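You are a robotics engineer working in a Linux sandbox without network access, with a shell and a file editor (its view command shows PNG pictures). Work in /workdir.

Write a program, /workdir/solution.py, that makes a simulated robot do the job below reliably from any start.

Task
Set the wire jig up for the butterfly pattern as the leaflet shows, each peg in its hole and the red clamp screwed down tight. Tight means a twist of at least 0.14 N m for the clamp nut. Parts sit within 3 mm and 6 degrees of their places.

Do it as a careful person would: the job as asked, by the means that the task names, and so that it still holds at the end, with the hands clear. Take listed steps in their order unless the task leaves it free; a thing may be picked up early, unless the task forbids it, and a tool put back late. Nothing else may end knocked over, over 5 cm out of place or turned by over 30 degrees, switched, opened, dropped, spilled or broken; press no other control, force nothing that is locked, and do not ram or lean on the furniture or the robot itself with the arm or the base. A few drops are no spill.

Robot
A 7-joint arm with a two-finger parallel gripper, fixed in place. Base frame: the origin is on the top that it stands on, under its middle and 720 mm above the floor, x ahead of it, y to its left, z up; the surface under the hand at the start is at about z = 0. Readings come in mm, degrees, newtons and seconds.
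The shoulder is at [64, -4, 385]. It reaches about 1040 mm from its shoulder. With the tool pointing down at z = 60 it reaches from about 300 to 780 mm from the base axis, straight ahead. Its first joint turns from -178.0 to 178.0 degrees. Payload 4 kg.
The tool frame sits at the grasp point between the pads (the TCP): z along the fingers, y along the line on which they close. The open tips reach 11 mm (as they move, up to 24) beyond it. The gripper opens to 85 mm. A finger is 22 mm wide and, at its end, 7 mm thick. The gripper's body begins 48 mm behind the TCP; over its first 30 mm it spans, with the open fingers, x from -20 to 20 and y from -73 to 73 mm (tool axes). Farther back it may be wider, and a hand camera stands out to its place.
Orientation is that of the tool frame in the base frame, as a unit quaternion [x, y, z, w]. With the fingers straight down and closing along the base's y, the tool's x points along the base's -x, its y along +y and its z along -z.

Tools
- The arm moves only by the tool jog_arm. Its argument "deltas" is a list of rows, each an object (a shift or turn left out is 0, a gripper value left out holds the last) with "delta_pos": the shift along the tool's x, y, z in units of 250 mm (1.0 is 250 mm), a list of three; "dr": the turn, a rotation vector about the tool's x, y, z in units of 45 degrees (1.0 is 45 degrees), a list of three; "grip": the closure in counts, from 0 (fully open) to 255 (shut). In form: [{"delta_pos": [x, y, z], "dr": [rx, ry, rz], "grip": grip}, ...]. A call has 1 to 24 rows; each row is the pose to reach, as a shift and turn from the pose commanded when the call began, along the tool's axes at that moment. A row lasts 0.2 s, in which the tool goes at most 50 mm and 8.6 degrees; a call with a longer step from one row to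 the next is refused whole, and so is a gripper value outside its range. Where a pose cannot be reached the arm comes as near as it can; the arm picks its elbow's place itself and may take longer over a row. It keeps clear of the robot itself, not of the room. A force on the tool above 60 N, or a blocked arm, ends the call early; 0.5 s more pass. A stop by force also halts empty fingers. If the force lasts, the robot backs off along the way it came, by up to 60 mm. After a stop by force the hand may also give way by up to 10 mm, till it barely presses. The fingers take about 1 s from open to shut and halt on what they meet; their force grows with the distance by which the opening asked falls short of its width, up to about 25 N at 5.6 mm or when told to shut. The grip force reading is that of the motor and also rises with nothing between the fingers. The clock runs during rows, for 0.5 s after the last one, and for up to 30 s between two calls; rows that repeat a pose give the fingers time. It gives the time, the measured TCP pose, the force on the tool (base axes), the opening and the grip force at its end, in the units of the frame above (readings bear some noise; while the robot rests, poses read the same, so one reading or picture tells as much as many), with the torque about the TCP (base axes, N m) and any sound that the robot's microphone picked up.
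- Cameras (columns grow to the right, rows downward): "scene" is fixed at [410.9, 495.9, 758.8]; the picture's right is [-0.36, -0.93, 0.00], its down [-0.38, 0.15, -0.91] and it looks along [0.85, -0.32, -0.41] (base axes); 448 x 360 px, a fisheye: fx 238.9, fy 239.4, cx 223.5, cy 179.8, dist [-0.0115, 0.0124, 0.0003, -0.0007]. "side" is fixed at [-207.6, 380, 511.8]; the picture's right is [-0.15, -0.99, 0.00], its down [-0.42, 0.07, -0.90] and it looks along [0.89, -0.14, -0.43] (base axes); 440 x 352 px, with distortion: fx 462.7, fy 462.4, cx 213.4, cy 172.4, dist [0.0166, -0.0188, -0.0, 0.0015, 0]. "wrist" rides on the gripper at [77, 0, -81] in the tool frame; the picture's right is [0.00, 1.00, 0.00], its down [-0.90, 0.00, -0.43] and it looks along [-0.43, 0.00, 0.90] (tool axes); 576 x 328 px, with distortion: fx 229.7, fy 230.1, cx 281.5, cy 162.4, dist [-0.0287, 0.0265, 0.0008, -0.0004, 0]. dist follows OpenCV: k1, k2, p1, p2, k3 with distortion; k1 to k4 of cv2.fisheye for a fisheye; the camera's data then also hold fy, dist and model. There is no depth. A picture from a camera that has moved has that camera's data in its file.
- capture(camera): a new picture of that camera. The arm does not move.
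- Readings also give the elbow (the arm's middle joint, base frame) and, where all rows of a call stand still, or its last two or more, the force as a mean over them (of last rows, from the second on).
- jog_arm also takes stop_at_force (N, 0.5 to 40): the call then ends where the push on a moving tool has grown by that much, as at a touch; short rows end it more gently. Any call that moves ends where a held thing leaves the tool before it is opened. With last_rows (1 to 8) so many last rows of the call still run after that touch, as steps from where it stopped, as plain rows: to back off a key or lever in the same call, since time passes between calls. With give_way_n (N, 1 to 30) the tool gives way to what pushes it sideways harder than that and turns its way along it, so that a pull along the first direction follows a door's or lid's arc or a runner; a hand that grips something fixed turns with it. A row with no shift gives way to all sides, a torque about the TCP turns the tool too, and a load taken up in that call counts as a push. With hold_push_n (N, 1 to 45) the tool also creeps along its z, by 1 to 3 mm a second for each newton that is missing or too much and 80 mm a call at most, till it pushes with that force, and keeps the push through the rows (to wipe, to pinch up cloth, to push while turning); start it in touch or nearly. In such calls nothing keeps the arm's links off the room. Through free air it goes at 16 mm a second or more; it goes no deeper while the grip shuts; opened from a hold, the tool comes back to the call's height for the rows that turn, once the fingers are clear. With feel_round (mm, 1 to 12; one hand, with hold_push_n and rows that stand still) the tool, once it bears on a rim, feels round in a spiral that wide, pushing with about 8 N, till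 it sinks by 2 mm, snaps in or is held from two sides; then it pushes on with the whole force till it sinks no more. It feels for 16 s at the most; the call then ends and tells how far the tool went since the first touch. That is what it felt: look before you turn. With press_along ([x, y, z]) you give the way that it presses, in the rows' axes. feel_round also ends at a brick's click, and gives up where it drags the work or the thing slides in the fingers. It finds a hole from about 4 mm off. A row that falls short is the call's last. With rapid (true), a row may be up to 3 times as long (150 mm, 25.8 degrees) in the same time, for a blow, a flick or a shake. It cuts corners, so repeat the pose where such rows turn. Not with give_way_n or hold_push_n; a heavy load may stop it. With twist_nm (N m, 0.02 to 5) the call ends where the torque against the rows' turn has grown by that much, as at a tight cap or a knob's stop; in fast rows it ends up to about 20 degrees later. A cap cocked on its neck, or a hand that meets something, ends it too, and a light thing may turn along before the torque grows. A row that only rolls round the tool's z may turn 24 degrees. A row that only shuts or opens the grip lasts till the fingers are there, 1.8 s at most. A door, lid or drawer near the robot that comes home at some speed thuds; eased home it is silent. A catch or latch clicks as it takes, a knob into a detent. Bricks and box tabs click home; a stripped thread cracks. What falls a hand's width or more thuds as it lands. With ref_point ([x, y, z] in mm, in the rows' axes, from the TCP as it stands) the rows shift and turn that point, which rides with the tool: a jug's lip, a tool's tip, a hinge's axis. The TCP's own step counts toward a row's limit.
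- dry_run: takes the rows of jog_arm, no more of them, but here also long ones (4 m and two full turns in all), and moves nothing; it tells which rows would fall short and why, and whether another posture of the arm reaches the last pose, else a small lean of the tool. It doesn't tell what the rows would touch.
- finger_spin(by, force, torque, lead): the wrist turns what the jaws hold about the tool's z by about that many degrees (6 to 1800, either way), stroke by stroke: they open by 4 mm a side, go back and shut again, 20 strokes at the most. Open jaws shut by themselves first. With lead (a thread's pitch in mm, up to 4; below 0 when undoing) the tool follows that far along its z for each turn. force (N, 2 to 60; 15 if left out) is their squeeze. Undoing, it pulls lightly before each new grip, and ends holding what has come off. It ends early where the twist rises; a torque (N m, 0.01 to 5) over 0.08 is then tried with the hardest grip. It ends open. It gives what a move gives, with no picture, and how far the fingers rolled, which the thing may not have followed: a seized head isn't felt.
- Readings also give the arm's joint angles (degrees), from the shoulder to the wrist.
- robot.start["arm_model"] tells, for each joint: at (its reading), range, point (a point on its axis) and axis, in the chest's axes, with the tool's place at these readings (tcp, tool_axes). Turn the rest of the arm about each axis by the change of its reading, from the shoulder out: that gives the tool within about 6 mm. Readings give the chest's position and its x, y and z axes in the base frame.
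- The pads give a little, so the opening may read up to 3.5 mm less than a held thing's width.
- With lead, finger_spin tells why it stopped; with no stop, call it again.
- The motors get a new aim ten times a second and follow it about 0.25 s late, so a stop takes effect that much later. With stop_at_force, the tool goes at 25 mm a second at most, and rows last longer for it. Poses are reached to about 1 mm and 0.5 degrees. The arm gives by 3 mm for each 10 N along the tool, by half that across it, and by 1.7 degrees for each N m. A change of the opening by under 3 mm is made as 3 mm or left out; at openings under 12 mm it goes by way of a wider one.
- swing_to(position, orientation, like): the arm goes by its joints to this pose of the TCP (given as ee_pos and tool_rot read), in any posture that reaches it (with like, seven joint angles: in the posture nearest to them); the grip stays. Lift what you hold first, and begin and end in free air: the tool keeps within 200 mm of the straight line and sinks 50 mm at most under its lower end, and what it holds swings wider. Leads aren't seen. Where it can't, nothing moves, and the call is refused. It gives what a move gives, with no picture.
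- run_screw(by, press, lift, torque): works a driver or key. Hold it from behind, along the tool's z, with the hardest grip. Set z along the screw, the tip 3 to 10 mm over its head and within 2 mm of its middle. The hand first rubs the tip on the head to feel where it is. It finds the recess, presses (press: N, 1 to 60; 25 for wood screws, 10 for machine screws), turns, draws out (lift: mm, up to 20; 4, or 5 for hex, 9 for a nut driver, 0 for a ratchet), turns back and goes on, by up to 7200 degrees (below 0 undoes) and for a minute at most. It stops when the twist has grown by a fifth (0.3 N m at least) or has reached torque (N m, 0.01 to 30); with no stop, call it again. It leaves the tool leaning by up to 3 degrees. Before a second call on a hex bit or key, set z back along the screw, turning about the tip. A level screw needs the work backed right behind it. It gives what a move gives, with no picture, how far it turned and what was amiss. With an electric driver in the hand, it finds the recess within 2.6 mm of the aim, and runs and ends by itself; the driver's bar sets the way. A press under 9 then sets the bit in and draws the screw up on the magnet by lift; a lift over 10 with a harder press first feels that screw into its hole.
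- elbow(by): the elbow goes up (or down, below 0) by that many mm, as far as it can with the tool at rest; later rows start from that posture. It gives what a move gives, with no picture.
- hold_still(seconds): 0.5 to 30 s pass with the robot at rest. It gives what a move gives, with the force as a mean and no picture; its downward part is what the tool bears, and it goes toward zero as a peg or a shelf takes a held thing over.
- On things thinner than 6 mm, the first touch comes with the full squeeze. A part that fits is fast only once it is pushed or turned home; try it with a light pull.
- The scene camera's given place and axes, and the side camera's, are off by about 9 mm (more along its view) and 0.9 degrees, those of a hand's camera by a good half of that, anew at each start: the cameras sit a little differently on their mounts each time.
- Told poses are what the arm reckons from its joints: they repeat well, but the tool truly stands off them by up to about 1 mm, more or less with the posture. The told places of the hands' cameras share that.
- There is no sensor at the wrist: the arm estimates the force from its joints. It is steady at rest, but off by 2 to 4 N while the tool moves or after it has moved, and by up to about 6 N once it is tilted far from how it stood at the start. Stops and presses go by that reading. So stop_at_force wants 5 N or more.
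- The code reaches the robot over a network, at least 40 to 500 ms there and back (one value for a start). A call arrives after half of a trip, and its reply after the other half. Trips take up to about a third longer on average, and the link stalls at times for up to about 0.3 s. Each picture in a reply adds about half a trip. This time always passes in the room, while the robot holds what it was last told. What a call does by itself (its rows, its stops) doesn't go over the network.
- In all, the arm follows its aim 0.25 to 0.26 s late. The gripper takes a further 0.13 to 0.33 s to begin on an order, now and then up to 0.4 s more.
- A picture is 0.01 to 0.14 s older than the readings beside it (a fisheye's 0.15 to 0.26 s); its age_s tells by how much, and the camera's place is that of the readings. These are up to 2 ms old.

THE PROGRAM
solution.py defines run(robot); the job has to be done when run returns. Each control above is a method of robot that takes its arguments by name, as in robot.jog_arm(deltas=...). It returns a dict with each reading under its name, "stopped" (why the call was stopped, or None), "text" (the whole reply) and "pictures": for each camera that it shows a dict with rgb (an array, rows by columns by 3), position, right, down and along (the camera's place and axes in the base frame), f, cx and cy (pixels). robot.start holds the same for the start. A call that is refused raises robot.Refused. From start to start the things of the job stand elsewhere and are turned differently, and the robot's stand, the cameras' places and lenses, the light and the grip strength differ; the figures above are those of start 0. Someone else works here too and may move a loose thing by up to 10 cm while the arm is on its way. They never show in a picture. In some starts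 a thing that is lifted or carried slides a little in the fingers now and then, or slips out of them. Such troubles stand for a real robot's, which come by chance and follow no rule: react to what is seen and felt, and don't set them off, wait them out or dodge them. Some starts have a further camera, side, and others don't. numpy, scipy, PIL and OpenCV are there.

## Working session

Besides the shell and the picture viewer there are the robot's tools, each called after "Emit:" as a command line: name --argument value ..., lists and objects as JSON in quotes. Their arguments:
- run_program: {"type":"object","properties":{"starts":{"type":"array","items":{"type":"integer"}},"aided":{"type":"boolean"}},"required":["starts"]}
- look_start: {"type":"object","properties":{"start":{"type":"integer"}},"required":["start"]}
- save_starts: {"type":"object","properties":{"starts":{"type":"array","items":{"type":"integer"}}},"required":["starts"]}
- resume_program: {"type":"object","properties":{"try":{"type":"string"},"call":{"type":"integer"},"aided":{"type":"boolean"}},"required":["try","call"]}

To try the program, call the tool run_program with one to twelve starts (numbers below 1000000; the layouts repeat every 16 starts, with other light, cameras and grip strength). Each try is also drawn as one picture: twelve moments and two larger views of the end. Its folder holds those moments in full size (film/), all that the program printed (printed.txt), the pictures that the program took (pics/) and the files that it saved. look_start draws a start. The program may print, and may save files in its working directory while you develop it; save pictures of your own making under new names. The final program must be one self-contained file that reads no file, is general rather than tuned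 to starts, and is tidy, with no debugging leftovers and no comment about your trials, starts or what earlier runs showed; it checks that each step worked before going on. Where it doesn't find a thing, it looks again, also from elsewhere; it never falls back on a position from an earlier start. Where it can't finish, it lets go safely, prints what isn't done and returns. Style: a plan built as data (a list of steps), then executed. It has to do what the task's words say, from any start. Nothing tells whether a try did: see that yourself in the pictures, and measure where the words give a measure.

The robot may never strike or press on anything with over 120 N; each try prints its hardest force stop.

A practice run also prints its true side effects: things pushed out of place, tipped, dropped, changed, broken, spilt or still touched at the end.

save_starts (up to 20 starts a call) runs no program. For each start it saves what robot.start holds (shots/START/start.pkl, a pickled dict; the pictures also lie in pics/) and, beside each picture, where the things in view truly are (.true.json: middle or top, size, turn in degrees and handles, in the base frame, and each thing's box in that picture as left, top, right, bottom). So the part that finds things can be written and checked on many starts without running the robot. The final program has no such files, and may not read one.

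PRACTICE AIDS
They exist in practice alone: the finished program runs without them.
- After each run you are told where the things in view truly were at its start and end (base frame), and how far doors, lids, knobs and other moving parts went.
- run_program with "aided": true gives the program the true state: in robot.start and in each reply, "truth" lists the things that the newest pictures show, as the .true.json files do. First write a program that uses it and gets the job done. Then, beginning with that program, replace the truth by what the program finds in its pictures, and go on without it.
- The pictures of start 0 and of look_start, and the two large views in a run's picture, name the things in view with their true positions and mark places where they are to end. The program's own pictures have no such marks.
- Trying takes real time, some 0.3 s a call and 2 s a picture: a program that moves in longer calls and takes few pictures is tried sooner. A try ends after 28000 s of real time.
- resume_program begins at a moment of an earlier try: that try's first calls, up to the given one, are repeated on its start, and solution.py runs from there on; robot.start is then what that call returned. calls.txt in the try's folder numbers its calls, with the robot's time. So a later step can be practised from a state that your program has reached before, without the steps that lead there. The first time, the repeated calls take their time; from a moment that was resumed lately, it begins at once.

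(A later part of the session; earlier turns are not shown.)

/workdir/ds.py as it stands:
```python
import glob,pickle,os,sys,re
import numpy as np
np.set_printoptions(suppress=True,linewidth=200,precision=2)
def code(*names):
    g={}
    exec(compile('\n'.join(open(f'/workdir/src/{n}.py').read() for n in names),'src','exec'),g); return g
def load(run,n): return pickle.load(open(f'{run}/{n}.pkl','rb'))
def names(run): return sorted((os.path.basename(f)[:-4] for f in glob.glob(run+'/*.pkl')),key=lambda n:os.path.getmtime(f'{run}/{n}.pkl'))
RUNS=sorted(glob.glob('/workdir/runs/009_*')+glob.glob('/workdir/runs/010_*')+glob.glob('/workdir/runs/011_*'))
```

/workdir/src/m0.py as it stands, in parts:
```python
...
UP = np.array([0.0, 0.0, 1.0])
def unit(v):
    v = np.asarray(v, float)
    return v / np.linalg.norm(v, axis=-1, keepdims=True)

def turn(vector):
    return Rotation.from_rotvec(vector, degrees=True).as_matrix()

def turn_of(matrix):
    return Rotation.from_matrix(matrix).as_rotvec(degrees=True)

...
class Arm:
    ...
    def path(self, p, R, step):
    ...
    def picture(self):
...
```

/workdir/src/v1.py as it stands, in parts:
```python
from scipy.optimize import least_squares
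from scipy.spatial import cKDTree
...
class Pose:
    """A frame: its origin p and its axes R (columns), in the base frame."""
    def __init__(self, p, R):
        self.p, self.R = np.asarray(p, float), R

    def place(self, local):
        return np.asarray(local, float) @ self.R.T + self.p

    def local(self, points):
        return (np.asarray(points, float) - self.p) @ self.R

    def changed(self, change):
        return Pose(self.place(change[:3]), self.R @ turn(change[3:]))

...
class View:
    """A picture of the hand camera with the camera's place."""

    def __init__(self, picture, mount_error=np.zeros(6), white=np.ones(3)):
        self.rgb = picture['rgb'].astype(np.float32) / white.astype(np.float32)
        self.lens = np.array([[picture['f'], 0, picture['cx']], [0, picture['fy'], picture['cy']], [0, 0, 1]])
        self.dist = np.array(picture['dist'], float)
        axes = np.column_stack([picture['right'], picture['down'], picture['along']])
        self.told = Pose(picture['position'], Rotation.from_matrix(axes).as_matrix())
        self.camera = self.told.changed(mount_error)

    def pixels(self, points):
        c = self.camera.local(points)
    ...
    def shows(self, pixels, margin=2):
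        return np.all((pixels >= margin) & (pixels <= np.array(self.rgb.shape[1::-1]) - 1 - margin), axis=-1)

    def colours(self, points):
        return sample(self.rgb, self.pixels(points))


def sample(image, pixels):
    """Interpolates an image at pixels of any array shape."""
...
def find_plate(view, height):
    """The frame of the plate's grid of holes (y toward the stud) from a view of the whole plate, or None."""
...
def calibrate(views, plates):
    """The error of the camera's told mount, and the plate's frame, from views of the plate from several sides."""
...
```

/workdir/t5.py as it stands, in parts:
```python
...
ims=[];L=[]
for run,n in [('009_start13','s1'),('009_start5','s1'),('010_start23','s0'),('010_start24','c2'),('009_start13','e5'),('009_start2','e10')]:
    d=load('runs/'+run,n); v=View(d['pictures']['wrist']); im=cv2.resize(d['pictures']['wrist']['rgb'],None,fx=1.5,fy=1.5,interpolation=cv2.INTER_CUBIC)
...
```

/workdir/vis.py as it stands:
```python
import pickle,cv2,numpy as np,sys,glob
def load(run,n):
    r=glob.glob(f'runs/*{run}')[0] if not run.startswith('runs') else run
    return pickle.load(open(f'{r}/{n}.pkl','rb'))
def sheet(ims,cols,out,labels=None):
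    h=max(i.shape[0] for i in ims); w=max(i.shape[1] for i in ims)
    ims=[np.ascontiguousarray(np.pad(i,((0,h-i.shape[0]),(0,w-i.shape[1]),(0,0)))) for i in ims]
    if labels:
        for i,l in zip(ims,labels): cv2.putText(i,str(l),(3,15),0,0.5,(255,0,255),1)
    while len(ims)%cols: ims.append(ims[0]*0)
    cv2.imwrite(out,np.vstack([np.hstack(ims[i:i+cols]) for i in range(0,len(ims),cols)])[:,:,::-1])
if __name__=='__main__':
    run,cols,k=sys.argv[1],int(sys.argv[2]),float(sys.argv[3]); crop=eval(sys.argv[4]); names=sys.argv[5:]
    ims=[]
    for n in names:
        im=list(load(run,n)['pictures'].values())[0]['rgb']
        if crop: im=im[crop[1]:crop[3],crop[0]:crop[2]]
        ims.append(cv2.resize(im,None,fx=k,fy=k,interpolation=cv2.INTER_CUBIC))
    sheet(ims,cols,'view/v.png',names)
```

View /workdir/view/v.png

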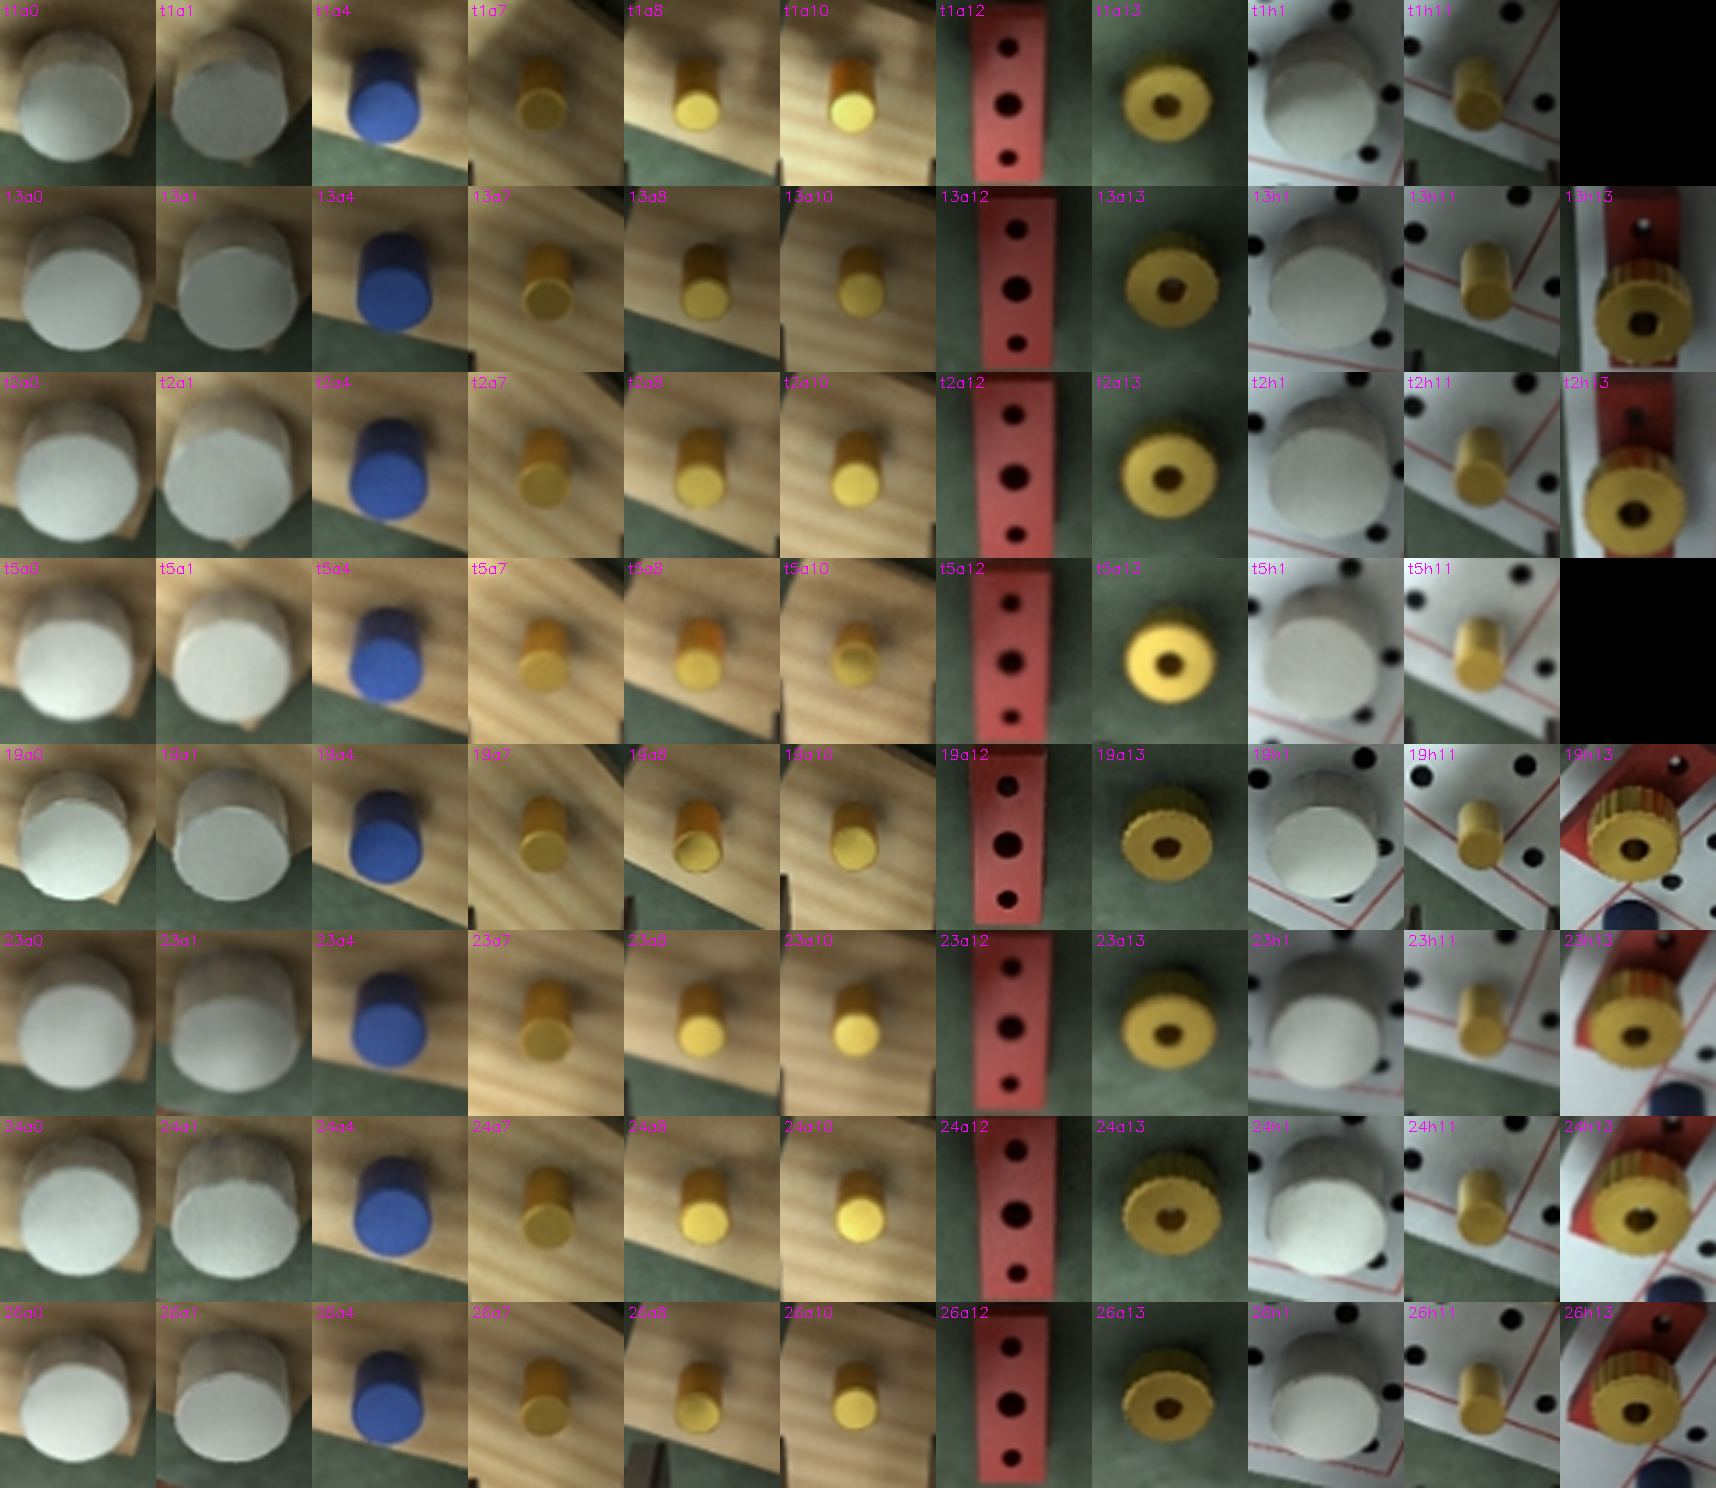

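```bash
cd /workdir; cat > t7.py <<'E'
from ds import *
globals().update(code('m0','v1'))
CAL=pickle.load(open('cal.pkl','rb'))
from collections import defaultdict
S=defaultdict(list)
rng=np.random.default_rng(0)
for run in RUNS:
    x,(p,R),w=CAL[run]
    for n in names(run):
        d=load(run,n); v=View(d['pictures']['wrist'],x,w); v.rgb=cv2.GaussianBlur(v.rgb,(0,0),0.7)
        def add(k,P):
            px=v.pixels(P); ok=v.shows(px,5)&(px[:,1]<190)
            if ok.any(): S[k].append(sample(v.rgb,px[ok]))
        for t in d['truth']:
            c=np.array(t['centre'])
            if t['tilt']>3 or c[2]>64: continue
            e1=unit((v.camera.p-c)*[1,1,0]); e2=np.cross(UP,e1)
            if 'peg' in t['name']:
                r=t['size'][0]/2; wh='plate' if c[2]>43 else 'rack'
                add(t['name'][:5]+' top '+wh,c+[0,0,16]+np.c_[rng.uniform(-.45,.45,(6,2))*r,np.zeros(6)])
                if np.hypot(*(v.camera.p-c)[:2])>0.4*(v.camera.p-c)[2]:
                    a=rng.uniform(-.6,.6,6); add(t['name'][:5]+' side '+wh,c+[0,0,6]+r*(np.cos(a)[:,None]*e1+np.sin(a)[:,None]*e2))
            if 'nut' in t['name']: add('nut',c+[0,0,6]+7.5*np.array([e1,-e1,e2,-e2]))
            if 'wire clamp' in t['name'] and c[2]<36: add('clamp',c+[[8,0,5],[-8,0,5],[9,4,5],[-9,-4,5]])
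        if n[0] in 'ac' or n in('far','near'):
            for sx in(1,-1):
                add('wood',p+np.c_[sx*200+rng.uniform(-8,8,10),rng.uniform(-20,100,10),np.full(10,-2)])
                add('felt',p+np.c_[rng.uniform(-120,120,10),rng.uniform(-125,-100,10),np.full(10,-16)])
            add('table',p+np.c_[rng.uniform(-250,250,10),rng.uniform(180,260,10),np.full(10,-40)])
        if n[0]=='c' or n in('e0','a0'): add('plate',p+np.array([[x_,y_,0] for x_ in range(-70,71,40) for y_ in (-40,-20,20,40)]))
for k in sorted(S):
    c=np.log(np.concatenate(S[k])+6); r=c[:,0]-c[:,1]; b=c[:,2]-c[:,1]; q=[2,15,50,85,98]
    print(f'{k:18s}',len(c),'r',np.percentile(r,q),'b',np.percentile(b,q),'-b-r',np.percentile(-b-r,q),'G',np.exp(np.percentile(c[:,1],[2,50,98])).round())
E
python3 t7.py
```

```text
clamp              180 r [0.5  0.7  0.96 1.03 1.08] b [-0.18 -0.16 -0.13 -0.06 -0.04] -b-r [-0.92 -0.88 -0.82 -0.63 -0.45] G [ 35.  55. 112.]
felt               558 r [-0.21 -0.19 -0.17 -0.15 -0.13] b [-0.23 -0.21 -0.19 -0.15 -0.12] -b-r [0.24 0.3  0.36 0.4  0.43] G [ 59. 100. 137.]
large side plate   1098 r [-0.08 -0.07 -0.04 -0.01  0.01] b [-0.12 -0.09 -0.06 -0.05 -0.03] -b-r [0.07 0.09 0.11 0.13 0.15] G [ 54.  91. 156.]
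large side rack    335 r [-0.04 -0.01  0.06  0.08  0.1 ] b [-0.27 -0.23 -0.2  -0.11 -0.09] -b-r [0.09 0.11 0.14 0.17 0.19] G [ 65. 116. 180.]
large top plate    1203 r [-0.1  -0.08 -0.06 -0.04 -0.03] b [-0.09 -0.06 -0.04 -0.03 -0.02] -b-r [0.07 0.08 0.11 0.13 0.14] G [107. 200. 267.]
large top rack     347 r [-0.1  -0.08 -0.06 -0.04 -0.03] b [-0.09 -0.05 -0.04 -0.03 -0.01] -b-r [0.06 0.07 0.1  0.12 0.14] G [113. 228. 267.]
mediu side plate   1916 r [-0.34 -0.27 -0.2  -0.15 -0.1 ] b [0.17 0.26 0.35 0.46 0.53] -b-r [-0.25 -0.2  -0.15 -0.09 -0.01] G [23. 39. 62.]
mediu side rack    740 r [-0.24 -0.17 -0.07  0.02  0.11] b [-0.07  0.16  0.29  0.42  0.49] -b-r [-0.31 -0.27 -0.22 -0.15 -0.01] G [32. 53. 89.]
mediu top plate    2557 r [-0.54 -0.46 -0.37 -0.26 -0.18] b [0.28 0.42 0.54 0.6  0.63] -b-r [-0.2  -0.18 -0.15 -0.12 -0.08] G [ 39.  88. 170.]
mediu top rack     813 r [-0.57 -0.52 -0.41 -0.29 -0.19] b [0.3  0.45 0.57 0.63 0.65] -b-r [-0.21 -0.17 -0.14 -0.1  -0.06] G [ 44.  92. 169.]
nut                263 r [-0.08 -0.04  0.12  0.16  0.19] b [-0.83 -0.79 -0.7  -0.18 -0.02] -b-r [0.05 0.22 0.58 0.65 0.68] G [ 87. 149. 269.]
plate              622 r [-0.11 -0.1  -0.07  0.05  0.13] b [-0.05 -0.03 -0.    0.01  0.02] -b-r [-0.12 -0.04  0.07  0.1   0.11] G [ 82. 182. 267.]
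small side plate   1628 r [0.07 0.1  0.13 0.15 0.17] b [-0.82 -0.75 -0.67 -0.55 -0.38] -b-r [0.29 0.43 0.54 0.62 0.67] G [ 62.  94. 155.]
small side rack    1271 r [0.22 0.29 0.33 0.37 0.44] b [-1.27 -1.19 -1.09 -0.93 -0.58] -b-r [0.36 0.6  0.75 0.86 0.92] G [ 54. 111. 155.]
small top plate    2153 r [-0.07  0.09  0.15  0.18  0.2 ] b [-0.92 -0.83 -0.79 -0.6  -0.02] -b-r [0.08 0.51 0.63 0.67 0.73] G [ 55. 136. 267.]
small top rack     1693 r [-0.1  -0.07  0.05  0.16  0.2 ] b [-0.89 -0.79 -0.64 -0.15  0.02] -b-r [0.07 0.21 0.58 0.65 0.7 ] G [ 72. 218. 269.]
table              262 r [0.04 0.11 0.13 0.16 0.18] b [-0.33 -0.3  -0.28 -0.25 -0.23] -b-r [0.1  0.12 0.14 0.18 0.23] G [148. 197. 236.]
wood               1101 r [-0.04  0.07  0.11  0.15  0.19] b [-0.41 -0.36 -0.29 -0.25 -0.12] -b-r [0.12 0.16 0.19 0.23 0.26] G [ 81. 174. 243.]
```

```bash
cd /workdir; python3 - <<'E'
s=open('src/v1.py').read()
s=s.replace('''    def __init__(self, picture, mount_error=np.zeros(6), white=np.ones(3)):
        self.rgb = picture['rgb'].astype(np.float32) / white.astype(np.float32)
''','''    def __init__(self, picture, hand, mount_error, white):
        raw = picture['rgb'].astype(np.float32)
        glare = np.clip((raw.min(axis=2, keepdims=True) - 225) / 25, 0, 1)
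        self.rgb = raw / (white + (1 - white) * glare).astype(np.float32)
''')
s=s.replace('''        self.camera = self.told.changed(mount_error)
''','''        self.camera = self.told.changed(mount_error)
        self.finger_row = self.pixels(hand.place([FINGER_WIDTH / 2, 0, FINGER_TIP]))[1]
''')
s=s.replace('''    def colours(self, points):
        return sample(self.rgb, self.pixels(points))
''','''    def shows_above_fingers(self, pixels):
        return self.shows(pixels) & (pixels[..., 1] < self.finger_row)

    def colours(self, points):
        return sample(self.rgb, self.pixels(points))

    @cached_property
    def tones(self):
        """Per pixel, in logarithms: brightness, red over green, blue over green."""
        red, green, blue = np.moveaxis(np.log(cv2.GaussianBlur(self.rgb, (0, 0), 0.7) + 6), -1, 0)
        return np.dstack([(red + green + blue) / 3, red - green, blue - green])

    @cached_property
    def paints(self):
        """Per colour name, how well each pixel matches, from 0 to 1."""
        bright, red, blue = np.moveaxis(self.tones, -1, 0)

        def over(value, limit, soft):
            return np.clip(0.5 + (value - limit) / soft, 0, 1)

        return {'blue': over(blue - red, 0.25, 0.15) * over(blue, 0.1, 0.1),
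                'red': over(red, 0.52, 0.15) * over(blue, -0.45, 0.1),
                'brass': over(-blue, 0.48, 0.12) * over(-red, -0.6, 0.1),
                'white': over(-abs(blue + 0.06), -0.13, 0.08) * over(-abs(red - 0.04), -0.1, 0.04) * over(bright, 4.0, 0.4),
                'felt': over(-red, 0.045, 0.04) * over(-blue, 0.08, 0.06) * over(blue, -0.36, 0.06)}

    @cached_property
    def edges(self):
        """Per pixel, the doubled angle of the gradient as a vector that is 1 long on the ridge of a clear edge."""
        gx, gy = (cv2.Sobel(self.tones, cv2.CV_32F, *order, scale=1 / 8) for order in ((1, 0), (0, 1)))
        xx, yy, xy = (gx * gx).sum(2), (gy * gy).sum(2), (gx * gy).sum(2)
        peak = cv2.dilate(xx + yy, np.ones((5, 5))) + 0.02 ** 2
        return np.dstack([(xx - yy) / peak, 2 * xy / peak])
''')
s=s.replace("from scipy.optimize","from dataclasses import dataclass\nfrom functools import cached_property\nFINGER_WIDTH=22.0\nFINGER_TIP=23.5\nfrom scipy.optimize")
s+='''

def plate_white(views, plates):
    """The colour cast of the camera, from the bare metal between the holes."""
    between = [[x, y, 0] for x in (-70, -50, -10, 10, 50, 70) for y in (-40, -20, 20, 40)]
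    colours = np.concatenate([view.colours(plate.place(between)) for view, plate in zip(views, plates)])
    colours = colours[colours.max(axis=1) <= max(235, np.percentile(colours.max(axis=1), 15))]
    return np.median(colours / colours.mean(axis=1, keepdims=True), axis=0)
'''
open('src/v1.py','w').write(s)
E
cat > src/v2.py <<'E'

@dataclass(frozen=True)
class Kind:
    """A kind of part. Its frame lies in the middle of its body, with z up as it is fitted."""
    name: str
    paint: str
    length: float
    width: float
    height: float
    shank: float = 0.0
    bores: tuple = ()

    @property
    def round(self):
        return self.length == self.width


LARGE = Kind('large peg', 'white', 28, 28, 20, shank=12)
MEDIUM = Kind('medium peg', 'blue', 18, 18, 20, shank=12)
SMALL = Kind('small peg', 'brass', 12, 12, 20, shank=12)
CLAMP = Kind('clamp', 'red', 48, 18, 10, bores=((-16, 2.65), (0, 3.75), (16, 2.65)))
NUT = Kind('clamp nut', 'brass', 22, 22, 12, bores=((0, 3.3),))
SHANK_RADIUS = 2.75

# An outline is given for N poses at once, in the part's frame: points (N, K, 3), the stretch of edge that each stands
# for (N, K, 3), and whether the eye sees it (N, K).

def ring(middle, radius, angles):
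    out = np.stack([np.cos(angles), np.sin(angles), 0 * angles], -1)
    return middle[:, None] + radius * out, np.cross(UP, out) * radius * np.diff(angles[:, :2])[:, None]


def cylinder_outline(eye, radius, height):
    facing = np.arctan2(eye[:, 1:2], eye[:, :1])
    side = np.arccos(np.minimum(radius / np.maximum(np.hypot(eye[:, :1], eye[:, 1:2]), 1e-6), 1))
    cap = np.copysign(height / 2, eye[:, 2:]) * UP
    around = np.linspace(-np.pi, np.pi, 18, endpoint=False)
    yield *ring(cap, radius, facing + around), (np.abs(eye[:, 2:]) > height / 2) | (np.abs(around) < side)
    yield *ring(-cap, radius, facing + side * np.linspace(-0.87, 0.87, 8)), np.repeat(side > 0, 8, axis=1)
    feet = ring(0 * cap, radius, facing + side * [-1, 1])[0]
    lines = np.concatenate([feet + z * height * UP for z in (-0.375, -0.125, 0.125, 0.375)], axis=1)
    yield lines, np.broadcast_to(height / 4 * UP, lines.shape), np.repeat(side > 0, 8, axis=1)


def box_outline(eye, size):
    for axis in range(3):
        count = max(2, round(size[axis] / 8))
        step = np.eye(3)[axis] * size[axis] / count
        for signs in ((1, 1), (1, -1), (-1, 1), (-1, -1)):
            corner = np.insert(signs, axis, 0) * size / 2
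            line = np.broadcast_to(corner + np.outer(np.arange(count) - (count - 1) / 2, step), (len(eye), count, 3))
            seen = np.any((eye - corner) * corner > 0, axis=1, keepdims=True)
            yield line, np.broadcast_to(step, line.shape), np.repeat(seen, count, axis=1)


def body_outline(kind, eye):
    if kind.round:
        yield from cylinder_outline(eye, kind.width / 2, kind.height)
    else:
        yield from box_outline(eye, np.array([kind.length, kind.width, kind.height]))
    face = np.copysign(kind.height / 2, eye[:, 2:]) * UP
    angles = np.tile(np.linspace(0, 2 * np.pi, 8, endpoint=False), (len(eye), 1))
    for x, radius in kind.bores:
        yield *ring(face + [x, 0, 0], radius, angles), np.repeat(np.abs(eye[:, 2:]) > kind.height, 8, axis=1)


def shank_outline(kind, eye):
    middle = -(kind.height + kind.shank) / 2 * UP
    for points, steps, seen in cylinder_outline(eye - middle, SHANK_RADIUS, kind.shank):
        points = points + middle
        rays = eye[:, None] - points
        at_head = points + rays * ((-kind.height / 2 - points[..., 2]) / np.maximum(rays[..., 2], 1e-6))[..., None]
        yield points, steps, seen & (np.hypot(at_head[..., 0], at_head[..., 1]) > kind.width / 2)


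def placed(local, places, axes):
    return local @ axes.transpose(0, 2, 1) + places[:, None]


def edge_match(view, kind, places, axes, outline):
    """For each pose: the length of outline that lies on edges of the picture, the length in view, the whole length."""
    eye = np.einsum('nji,nj->ni', axes, view.camera.p - places)
    points, steps, seen = (np.concatenate(part, axis=1) for part in zip(*outline(kind, eye)))
    pixels = view.pixels(placed(points, places, axes))
    dx, dy = np.moveaxis(view.pixels(placed(points + 0.1 * steps, places, axes)) - pixels, -1, 0) * 10
    length = np.hypot(dx, dy) + 1e-9
    edge = sample(view.edges, pixels)
    match = -(edge[..., 0] * (dx * dx - dy * dy) + edge[..., 1] * 2 * dx * dy) / length
    shown = seen & view.shows_above_fingers(pixels)
    return (match * shown).sum(1), (length * shown).sum(1), (length * seen).sum(1)


def paint_match(view, kind, places, axes):
    inner = np.array([[x, y, z] for x, y in ((1, 0), (-1, 0), (0, 1), (0, -1)) for z in (-1, 0, 1)])
    inner = inner * [kind.length, kind.width, kind.height] * [0.25 if kind.length > kind.width else 0.33, 0.33, 0.38]
    return sample(view.paints[kind.paint], view.pixels(placed(inner, places, axes))).mean(axis=1)


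def likeness(views, kind, places, axes):
    """How well the part matches the pictures at each of the poses, from 0 to about 0.8."""
    total, count = np.zeros(len(places)), np.zeros(len(places))
    for view in views:
        near = np.flatnonzero(view.shows_above_fingers(view.pixels(places)))
        for batch in np.array_split(near, len(near) // 4000 + 1) if len(near) else ():
            match, shown, whole = edge_match(view, kind, places[batch], axes[batch], body_outline)
            weight = np.clip(shown / whole * 2.5 - 1.5, 0, 1)
            paint = np.minimum(0.3 + paint_match(view, kind, places[batch], axes[batch]), 1)
            total[batch] += weight * paint * match / np.maximum(shown, 1)
            count[batch] += weight
    return total / np.maximum(count, 1)


def shank_likeness(views, kind, pose):
    match, shown, _ = np.sum([edge_match(view, kind, pose.p[None], pose.R[None], shank_outline) for view in views], axis=0)
    return float(match[0] / (shown[0] + 20))


def refine(views, kind, pose, shifts, turns=(), first=2.0):
    """Climbs to the best match, shifting along and turning about the given base-frame directions."""
    moves = [np.r_[v, 0, 0, 0] for v in shifts] + [np.r_[0, 0, 0, v] * 90 / max(kind.length, kind.height) for v in turns]
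    steps = (np.indices([3] * len(moves)).reshape(len(moves), -1).T - 1) @ np.array(moves)
    size = first
    for _ in range(40):
        places = pose.p + size * steps[:, :3]
        axes = turn(size * steps[:, 3:]) @ pose.R
        scores = likeness(views, kind, places, axes)
        best = np.argmax(scores)
        if scores[best] > scores[len(steps) // 2] + 1e-4:
            pose = Pose(places[best], axes[best])
        elif size > 0.1:
            size /= 2
        else:
            break
    return pose, scores[best]


def spot(views, kind, cells, orientations, most=8):
    """The best matches for a part with its middle at one of the cells, as (pose, score), best first."""
    paint = np.zeros(len(cells))
    for view in views:
        pixels = view.pixels(cells)
        blurred = cv2.blur(view.paints[kind.paint], (7, 7))
        paint = np.maximum(paint, sample(blurred, pixels) * view.shows_above_fingers(pixels))
    cells = cells[paint > 0.3]
    places = np.repeat(cells, len(orientations), axis=0)
    axes = np.tile(orientations, (len(cells), 1, 1))
    scores = likeness(views, kind, places, axes)
    found = []
    while len(found) < most and scores.max(initial=0) > 0.15:
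        best = np.argmax(scores)
        found.append((Pose(places[best], axes[best]), scores[best]))
        scores[np.linalg.norm(places - places[best], axis=1) < 0.8 * kind.width] = 0
    return found
E
cat >> ds.py <<'E'
def hand_of(g,d):
    p=d['pictures']['wrist']; Rc=np.array([p['right'],p['down'],p['along']]).T
    s,c=np.sin(np.radians(25.5)),np.cos(np.radians(25.5))
    M=np.array([[0,1,0],[-c,0,-s],[-s,0,c]]).T
    R=Rc@M.T; return g['Pose'](p['position']-R@[77,0,-81.9],R)
def view(g,run,n,cal=None):
    d=load(run,n); x,w=(cal[run][0],cal[run][2]) if cal else (np.zeros(6),np.ones(3))
    v=g['View'](d['pictures']['wrist'],hand_of(g,d),x,w); v.truth=d.get('truth',[]); v.raw=d['pictures']['wrist']['rgb']; return v
E
cat > t4.py <<'E'
from ds import *
g=code('m0','v1'); globals().update(g)
CAL={}
for run in RUNS:
    views=[];plates=[]
    for n in ['c0','c1','c2','c3','c4']:
        if not os.path.exists(f'{run}/{n}.pkl'): continue
        v=view(g,run,n); p=find_plate(v,40)
        if p is None: print('  no plate',n); continue
        views.append(v); plates.append(p)
    x,P,res=calibrate(views,plates); w=plate_white(views,plates)
    T=[t for t in v.truth if 'plate' in t['name']][0]
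    print(run[-8:],len(views),x,P.p-T['centre']+[0,14,3],turn_of(P.R),'res',round(res,2),w)
    CAL[run]=(x,(P.p,P.R),w)
pickle.dump(CAL,open('cal.pkl','wb'))
E
python3 t4.py
cat > t8.py <<'E'
from ds import *
import time
g=code('m0','v1','v2'); globals().update(g)
CAL=pickle.load(open('cal.pkl','rb'))
KIND={'large peg':LARGE,'medium peg':MEDIUM,'small peg':SMALL,'wire clamp':CLAMP,'clamp nut':NUT}
X,Y=np.eye(3)[:2]
for run in RUNS:
    P=Pose(*CAL[run][1]); out=[]
    for n in [f'a{i}' for i in range(14)]+['h1','h5','h11','h12','h13']:
        if not os.path.exists(f'{run}/{n}.pkl'): continue
        v=view(g,run,n,CAL)
        T=[t for t in v.truth if 'jig' not in t['name'] and (n!='h13' or 'nut' in t['name'])]
        hand=hand_of(g,load(run,n))
        t=min(T,key=lambda t:np.linalg.norm((np.array(t['centre'])-hand.place([0,0,18]))[:2])); k=KIND[t['name']]
        c=np.array(t['centre'])+[0,0,6 if k.shank else 0]+[0,0,P.p[2]-40]
        cells=c+np.c_[np.mgrid[-8.7:9:1.5,-8.3:9:1.5].reshape(2,-1).T,np.zeros(144)]
        f=spot([v],k,cells,np.eye(3)[None],1)
        if not f: out.append(f'{n}:NONE'); continue
        p,s=refine([v],k,f[0][0],[X,Y],[] if k.round else [UP],1.0)
        out.append(f'{n}:{(p.p-c)[0]:.1f},{(p.p-c)[1]:.1f}|{s*100:.0f}')
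    print(run[-2:],' '.join(out))
E
time python3 t8.py
```

```text
9_start1 5 [ -1.34  -3.99 -10.3    0.03  -0.45   0.17] [-0.54  1.23  0.47] [ 0.17  0.13 -0.19] res 0.39 [1.02 1.01 0.96]
_start13 5 [-0.93 -6.08 -3.96 -0.11 -0.04  0.47] [ 0.04 -0.83  0.47] [ 0.    0.11 -0.05] res 0.46 [0.97 1.01 1.02]
9_start2 5 [ 5.33 -1.35  2.59  0.33 -0.39  0.52] [-0.69 -0.06  0.26] [-0.01  0.16 -0.05] res 0.44 [1.01 1.   0.99]
9_start5 5 [ 4.09 -2.6  -6.89  0.44 -0.41 -0.21] [-0.86  0.24 -0.5 ] [ 0.25 -0.01 -0.28] res 0.69 [0.98 1.   1.02]
_start19 4 [ -2.7    1.32 -10.47  -0.27   0.14  -0.69] [0.26 1.34 0.75] [0.11 0.06 0.4 ] res 0.19 [0.98 1.   1.02]
_start23 4 [-1.98  2.01 -4.34 -0.08  0.44 -0.94] [ 0.54  0.19 -0.65] [0.16 0.05 0.34] res 0.16 [0.96 1.01 1.03]
  no plate c2
_start24 3 [-0.5   3.35  4.41 -1.    0.77 -0.9 ] [ 0.5  -0.14 -1.98] [ 0.17 -0.02  1.16] res 0.07 [0.99 1.   1.01]
_start26 4 [ -1.1   -0.49 -14.63   0.01   0.78   0.09] [-0.71  0.36  0.02] [0.08 0.17 0.47] res 0.32 [0.97 1.01 1.02]
t1 a0:0.2,1.1|37 a1:-0.6,0.8|41 a2:-0.1,1.3|60 a3:-0.4,1.1|55 a4:-0.5,1.4|54 a5:-0.6,0.8|53 a6:0.0,1.3|45 a7:0.4,0.9|45 a8:-0.3,1.3|49 a9:-0.5,1.4|49 a10:-1.0,1.5|48 a11:-0.6,1.6|45 a12:4.2,1.5|37 a13:-0.2,0.8|63 h1:8.3,2.3|24 h5:-1.4,0.8|41 h11:0.4,1.3|44
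13 a0:-0.4,-0.9|47 a1:0.6,-0.6|43 a2:-0.0,-1.1|63 a3:0.5,-0.6|56 a4:0.2,-0.9|61 a5:0.4,-0.7|58 a6:0.0,-1.1|59 a7:0.6,-0.1|43 a8:0.1,-1.0|50 a9:0.7,-0.4|47 a10:0.3,-0.9|42 a11:0.7,-0.3|44 a12:0.2,-0.8|41 a13:0.7,-0.5|62 h1:-0.5,-0.2|27 h5:0.1,-0.2|48 h11:-0.5,-0.9|38 h12:-0.8,-1.2|38 h13:0.4,-0.6|29
t2 a0:-0.6,0.1|39 a1:-0.8,0.4|33 a2:-0.6,0.0|63 a3:-0.1,0.2|58 a4:-0.6,-0.2|58 a5:-0.2,0.6|59 a6:-0.6,-0.1|54 a7:-0.1,0.3|47 a8:-0.5,-0.1|56 a9:0.1,0.6|51 a10:-0.6,-0.2|55 a11:-0.1,0.3|47 a12:-0.2,-0.3|34 a13:-0.2,-0.0|67 h1:0.5,-0.8|27 h5:0.2,1.1|47 h11:0.6,0.4|43 h12:9.0,-0.3|36 h13:0.4,0.4|33
t5 a0:-0.2,0.6|40 a1:-0.5,0.1|40 a2:-1.3,0.1|36 a3:-0.8,-0.2|58 a4:-1.2,0.1|58 a5:-0.4,-0.3|57 a6:-0.5,0.3|39 a7:-0.7,-0.4|49 a8:-1.0,0.1|57 a9:-0.9,-0.2|55 a10:4.7,0.9|28 a11:-0.8,0.1|50 a12:-0.8,0.6|31 a13:-1.1,-0.4|72 h1:8.0,2.0|22 h5:-1.1,0.8|48 h11:-0.6,0.5|38 h12:-1.3,0.3|36
19 a0:1.0,1.6|34 a1:0.4,1.5|62 a2:0.2,1.3|63 a3:0.6,1.5|55 a4:0.3,1.1|62 a5:0.7,1.6|56 a6:-0.0,1.2|58 a7:0.9,1.7|49 a8:0.1,0.8|58 a9:0.6,1.8|45 a10:0.5,1.2|39 a11:0.4,1.4|50 a12:0.5,1.6|40 a13:1.1,1.6|60 h1:0.4,1.4|35 h5:0.3,1.4|52 h11:0.7,1.1|44 h12:0.3,1.6|38 h13:0.6,1.8|48
23 a0:0.2,0.1|35 a1:0.4,0.1|66 a2:0.6,0.6|65 a3:0.4,-0.2|53 a4:0.4,0.3|63 a5:0.9,0.1|53 a6:0.5,0.8|52 a7:1.1,0.1|46 a8:0.5,0.3|56 a9:0.7,0.3|47 a10:0.5,0.3|54 a11:1.1,0.2|44 a12:0.7,0.8|32 a13:0.8,0.3|64 h1:0.6,-0.4|40 h5:0.7,0.9|51 h11:1.2,-0.2|40 h12:1.0,0.3|57 h13:0.4,0.9|51
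24 a0:0.5,-0.6|39 a1:0.1,-0.5|64 a2:0.9,-1.1|64 a3:0.4,-0.4|53 a4:0.7,-1.1|63 a5:-0.2,-0.7|52 a6:0.1,-1.0|56 a7:0.6,-0.6|49 a8:0.4,-1.0|58 a9:0.3,-0.6|51 a10:0.7,-1.1|54 a11:0.9,-0.4|49 a12:0.2,-1.0|35 a13:0.7,-0.4|58 h1:-0.3,-0.2|44 h5:-0.0,-0.4|50 h11:0.5,-0.2|40 h12:-0.5,-0.7|48 h13:0.9,-0.4|52
26 a0:-0.8,0.6|33 a1:-0.2,0.1|63 a2:0.3,0.7|41 a3:0.1,0.4|54 a4:-0.3,0.6|62 a5:-0.3,-0.4|52 a6:-0.8,0.6|55 a7:-0.1,0.1|48 a8:0.2,0.6|42 a9:-0.1,0.1|51 a10:-0.0,0.5|39 a11:-0.3,0.3|48 a12:-0.2,0.6|33 a13:0.6,0.5|61 h1:-0.5,0.1|42 h5:-0.8,0.6|50 h11:-0.8,-0.5|39 h12:-0.8,-0.1|40 h13:-0.8,0.5|47
real	0m4.044s
user	0m4.049s
sys	0m0.168s
```

```bash
cd /workdir; cat >> ds.py <<'E'
def crop(g,v,k,poses,half=(36,40),z=4,edges=False):
    import cv2
    c=np.round(v.pixels(poses[0].p)).astype(int); x0,y0=c[0]-half[0],c[1]-half[1]
    src=v.rgb if not edges else np.repeat(np.hypot(v.edges[...,:1],v.edges[...,1:])*255,3,2)
    im=cv2.getRectSubPix(src.astype('f4'),(2*half[0]+1,2*half[1]+1),(float(c[0]),float(c[1])))
    if not edges: im=im*220/np.percentile(im,99)
    im=np.clip(cv2.resize(im,None,fx=z,fy=z,interpolation=cv2.INTER_CUBIC),0,255).astype('u1').copy()
    for p,col in zip(poses,[(0,255,0),(255,0,255)]):
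        eye=p.local(v.camera.p)[None]
        for o in (g['body_outline'],)+((g['shank_outline'],) if k.shank and p.R[2,2]<0.9 else ()):
            for pts,st,seen in o(k,eye):
                for q in v.pixels(p.place(pts[0][seen[0]])): cv2.circle(im,(int((q[0]-x0+.5)*z),int((q[1]-y0+.5)*z)),1,col,-1)
    return im
E
cat > t9.py <<'E'
from ds import *
import vis
g=code('m0','v1','v2'); globals().update(g)
CAL=pickle.load(open('cal.pkl','rb'))
KIND={'large peg':LARGE,'medium peg':MEDIUM,'small peg':SMALL,'wire clamp':CLAMP,'clamp nut':NUT}
X,Y=np.eye(3)[:2]; ims=[];e=[]
for run,n in [('009_start1','a12'),('010_start23','a12'),('009_start2','h12'),('009_start1','h1'),('009_start5','h1'),('009_start5','a10')]:
    run='/workdir/runs/'+run; P=Pose(*CAL[run][1]); v=view(g,run,n,CAL)
    T=[t for t in v.truth if 'jig' not in t['name']]; hand=hand_of(g,load(run,n))
    t=min(T,key=lambda t:np.linalg.norm((np.array(t['centre'])-hand.place([0,0,18]))[:2])); k=KIND[t['name']]
    c=np.array(t['centre'])+[0,0,6 if k.shank else 0]+[0,0,P.p[2]-40]
    cells=c+np.c_[np.mgrid[-8.7:9:1.5,-8.3:9:1.5].reshape(2,-1).T,np.zeros(144)]
    f=spot([v],k,cells,np.eye(3)[None],1); p,s=refine([v],k,f[0][0],[X,Y],[] if k.round else [UP],1.0)
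    q,s2=refine([v],k,Pose(c,np.eye(3)),[X,Y],[] if k.round else [UP],0.5); print(s,s2,q.p-c)
    ims.append(crop(g,v,k,[q,p])); e.append(crop(g,v,k,[q],edges=True))
vis.sheet(ims+e,6,'view/v.png')
E
python3 t9.py
```

```text
0.3724937703735983 0.3412706227833328 [-0.94  1.5   0.  ]
0.31794733539217085 0.3177737302604427 [0.75 0.75 0.  ]
0.35648208932102726 0.34393775455899195 [-0.25 -0.25  0.  ]
0.2433494596079613 0.272481405534931 [0.25 1.25 0.  ]
0.22011021947667067 0.20571988602240585 [-0.38  0.75  0.  ]
0.2823442341076661 0.1690141242234919 [-0.12  0.25  0.  ]
```

View /workdir/view/v.png

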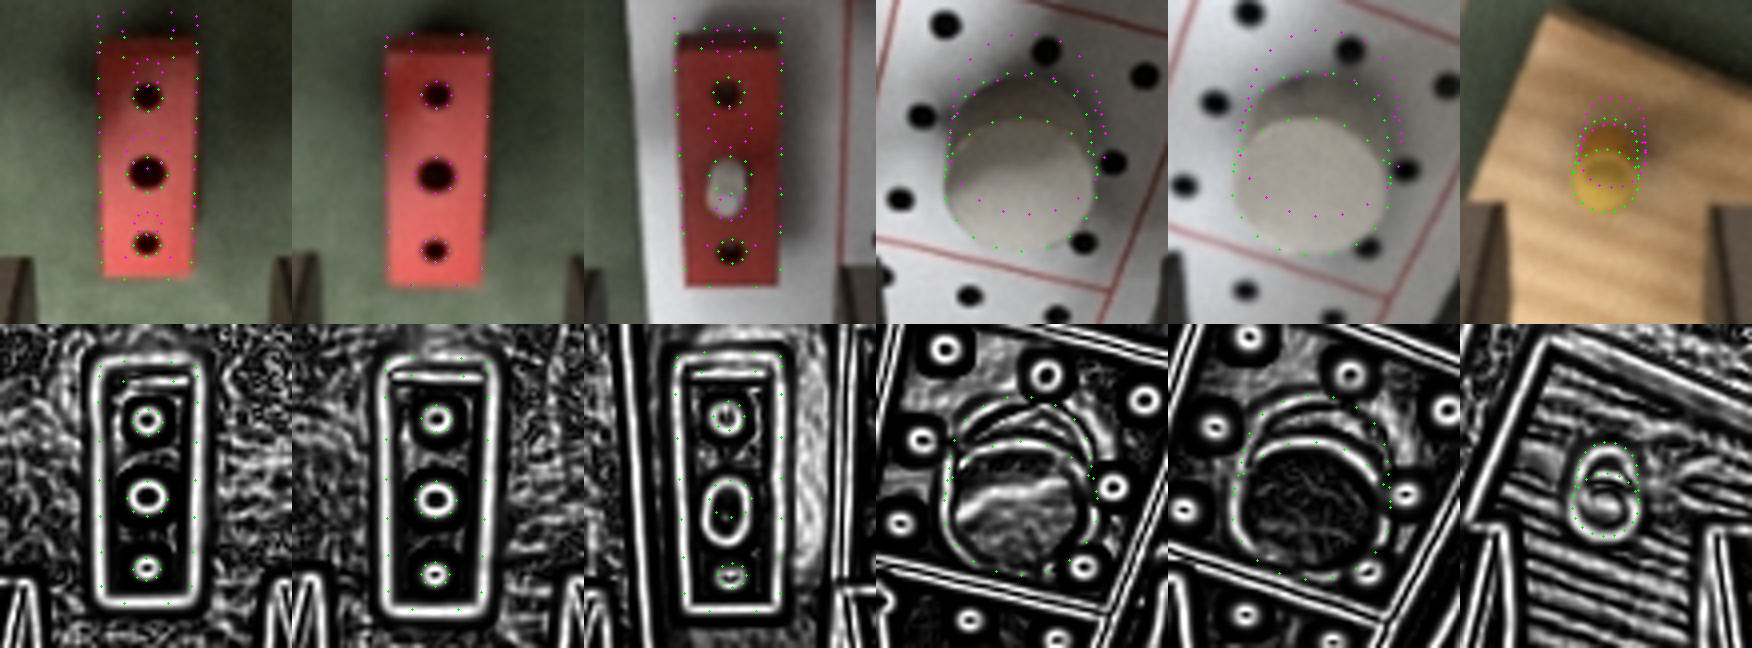

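```bash
cd /workdir; cat > t10.py <<'E'
from ds import *
import vis
g=code('m0','v1','v2'); globals().update(g)
CAL=pickle.load(open('cal.pkl','rb'))
ims=[]
for run,n in [('009_start1','h1'),('009_start5','h1'),('010_start19','drop2_0'),('010_start23','drop2_1'),('010_start24','end'),('010_start26','h5')]:
    run='/workdir/runs/'+run; v=view(g,run,n,CAL)
    t=v.tones; m=np.clip((t[...,1]*0.5-t[...,2])*1200+80,0,255)
    ims.append(np.repeat(m[:280,100:480,None],3,2).astype('u1'))
    ims.append(np.clip(v.rgb,0,255)[:280,100:480].astype('u1'))
vis.sheet(ims,4,'view/v.png')
E
python3 t10.py
```

```text
(no output)
```

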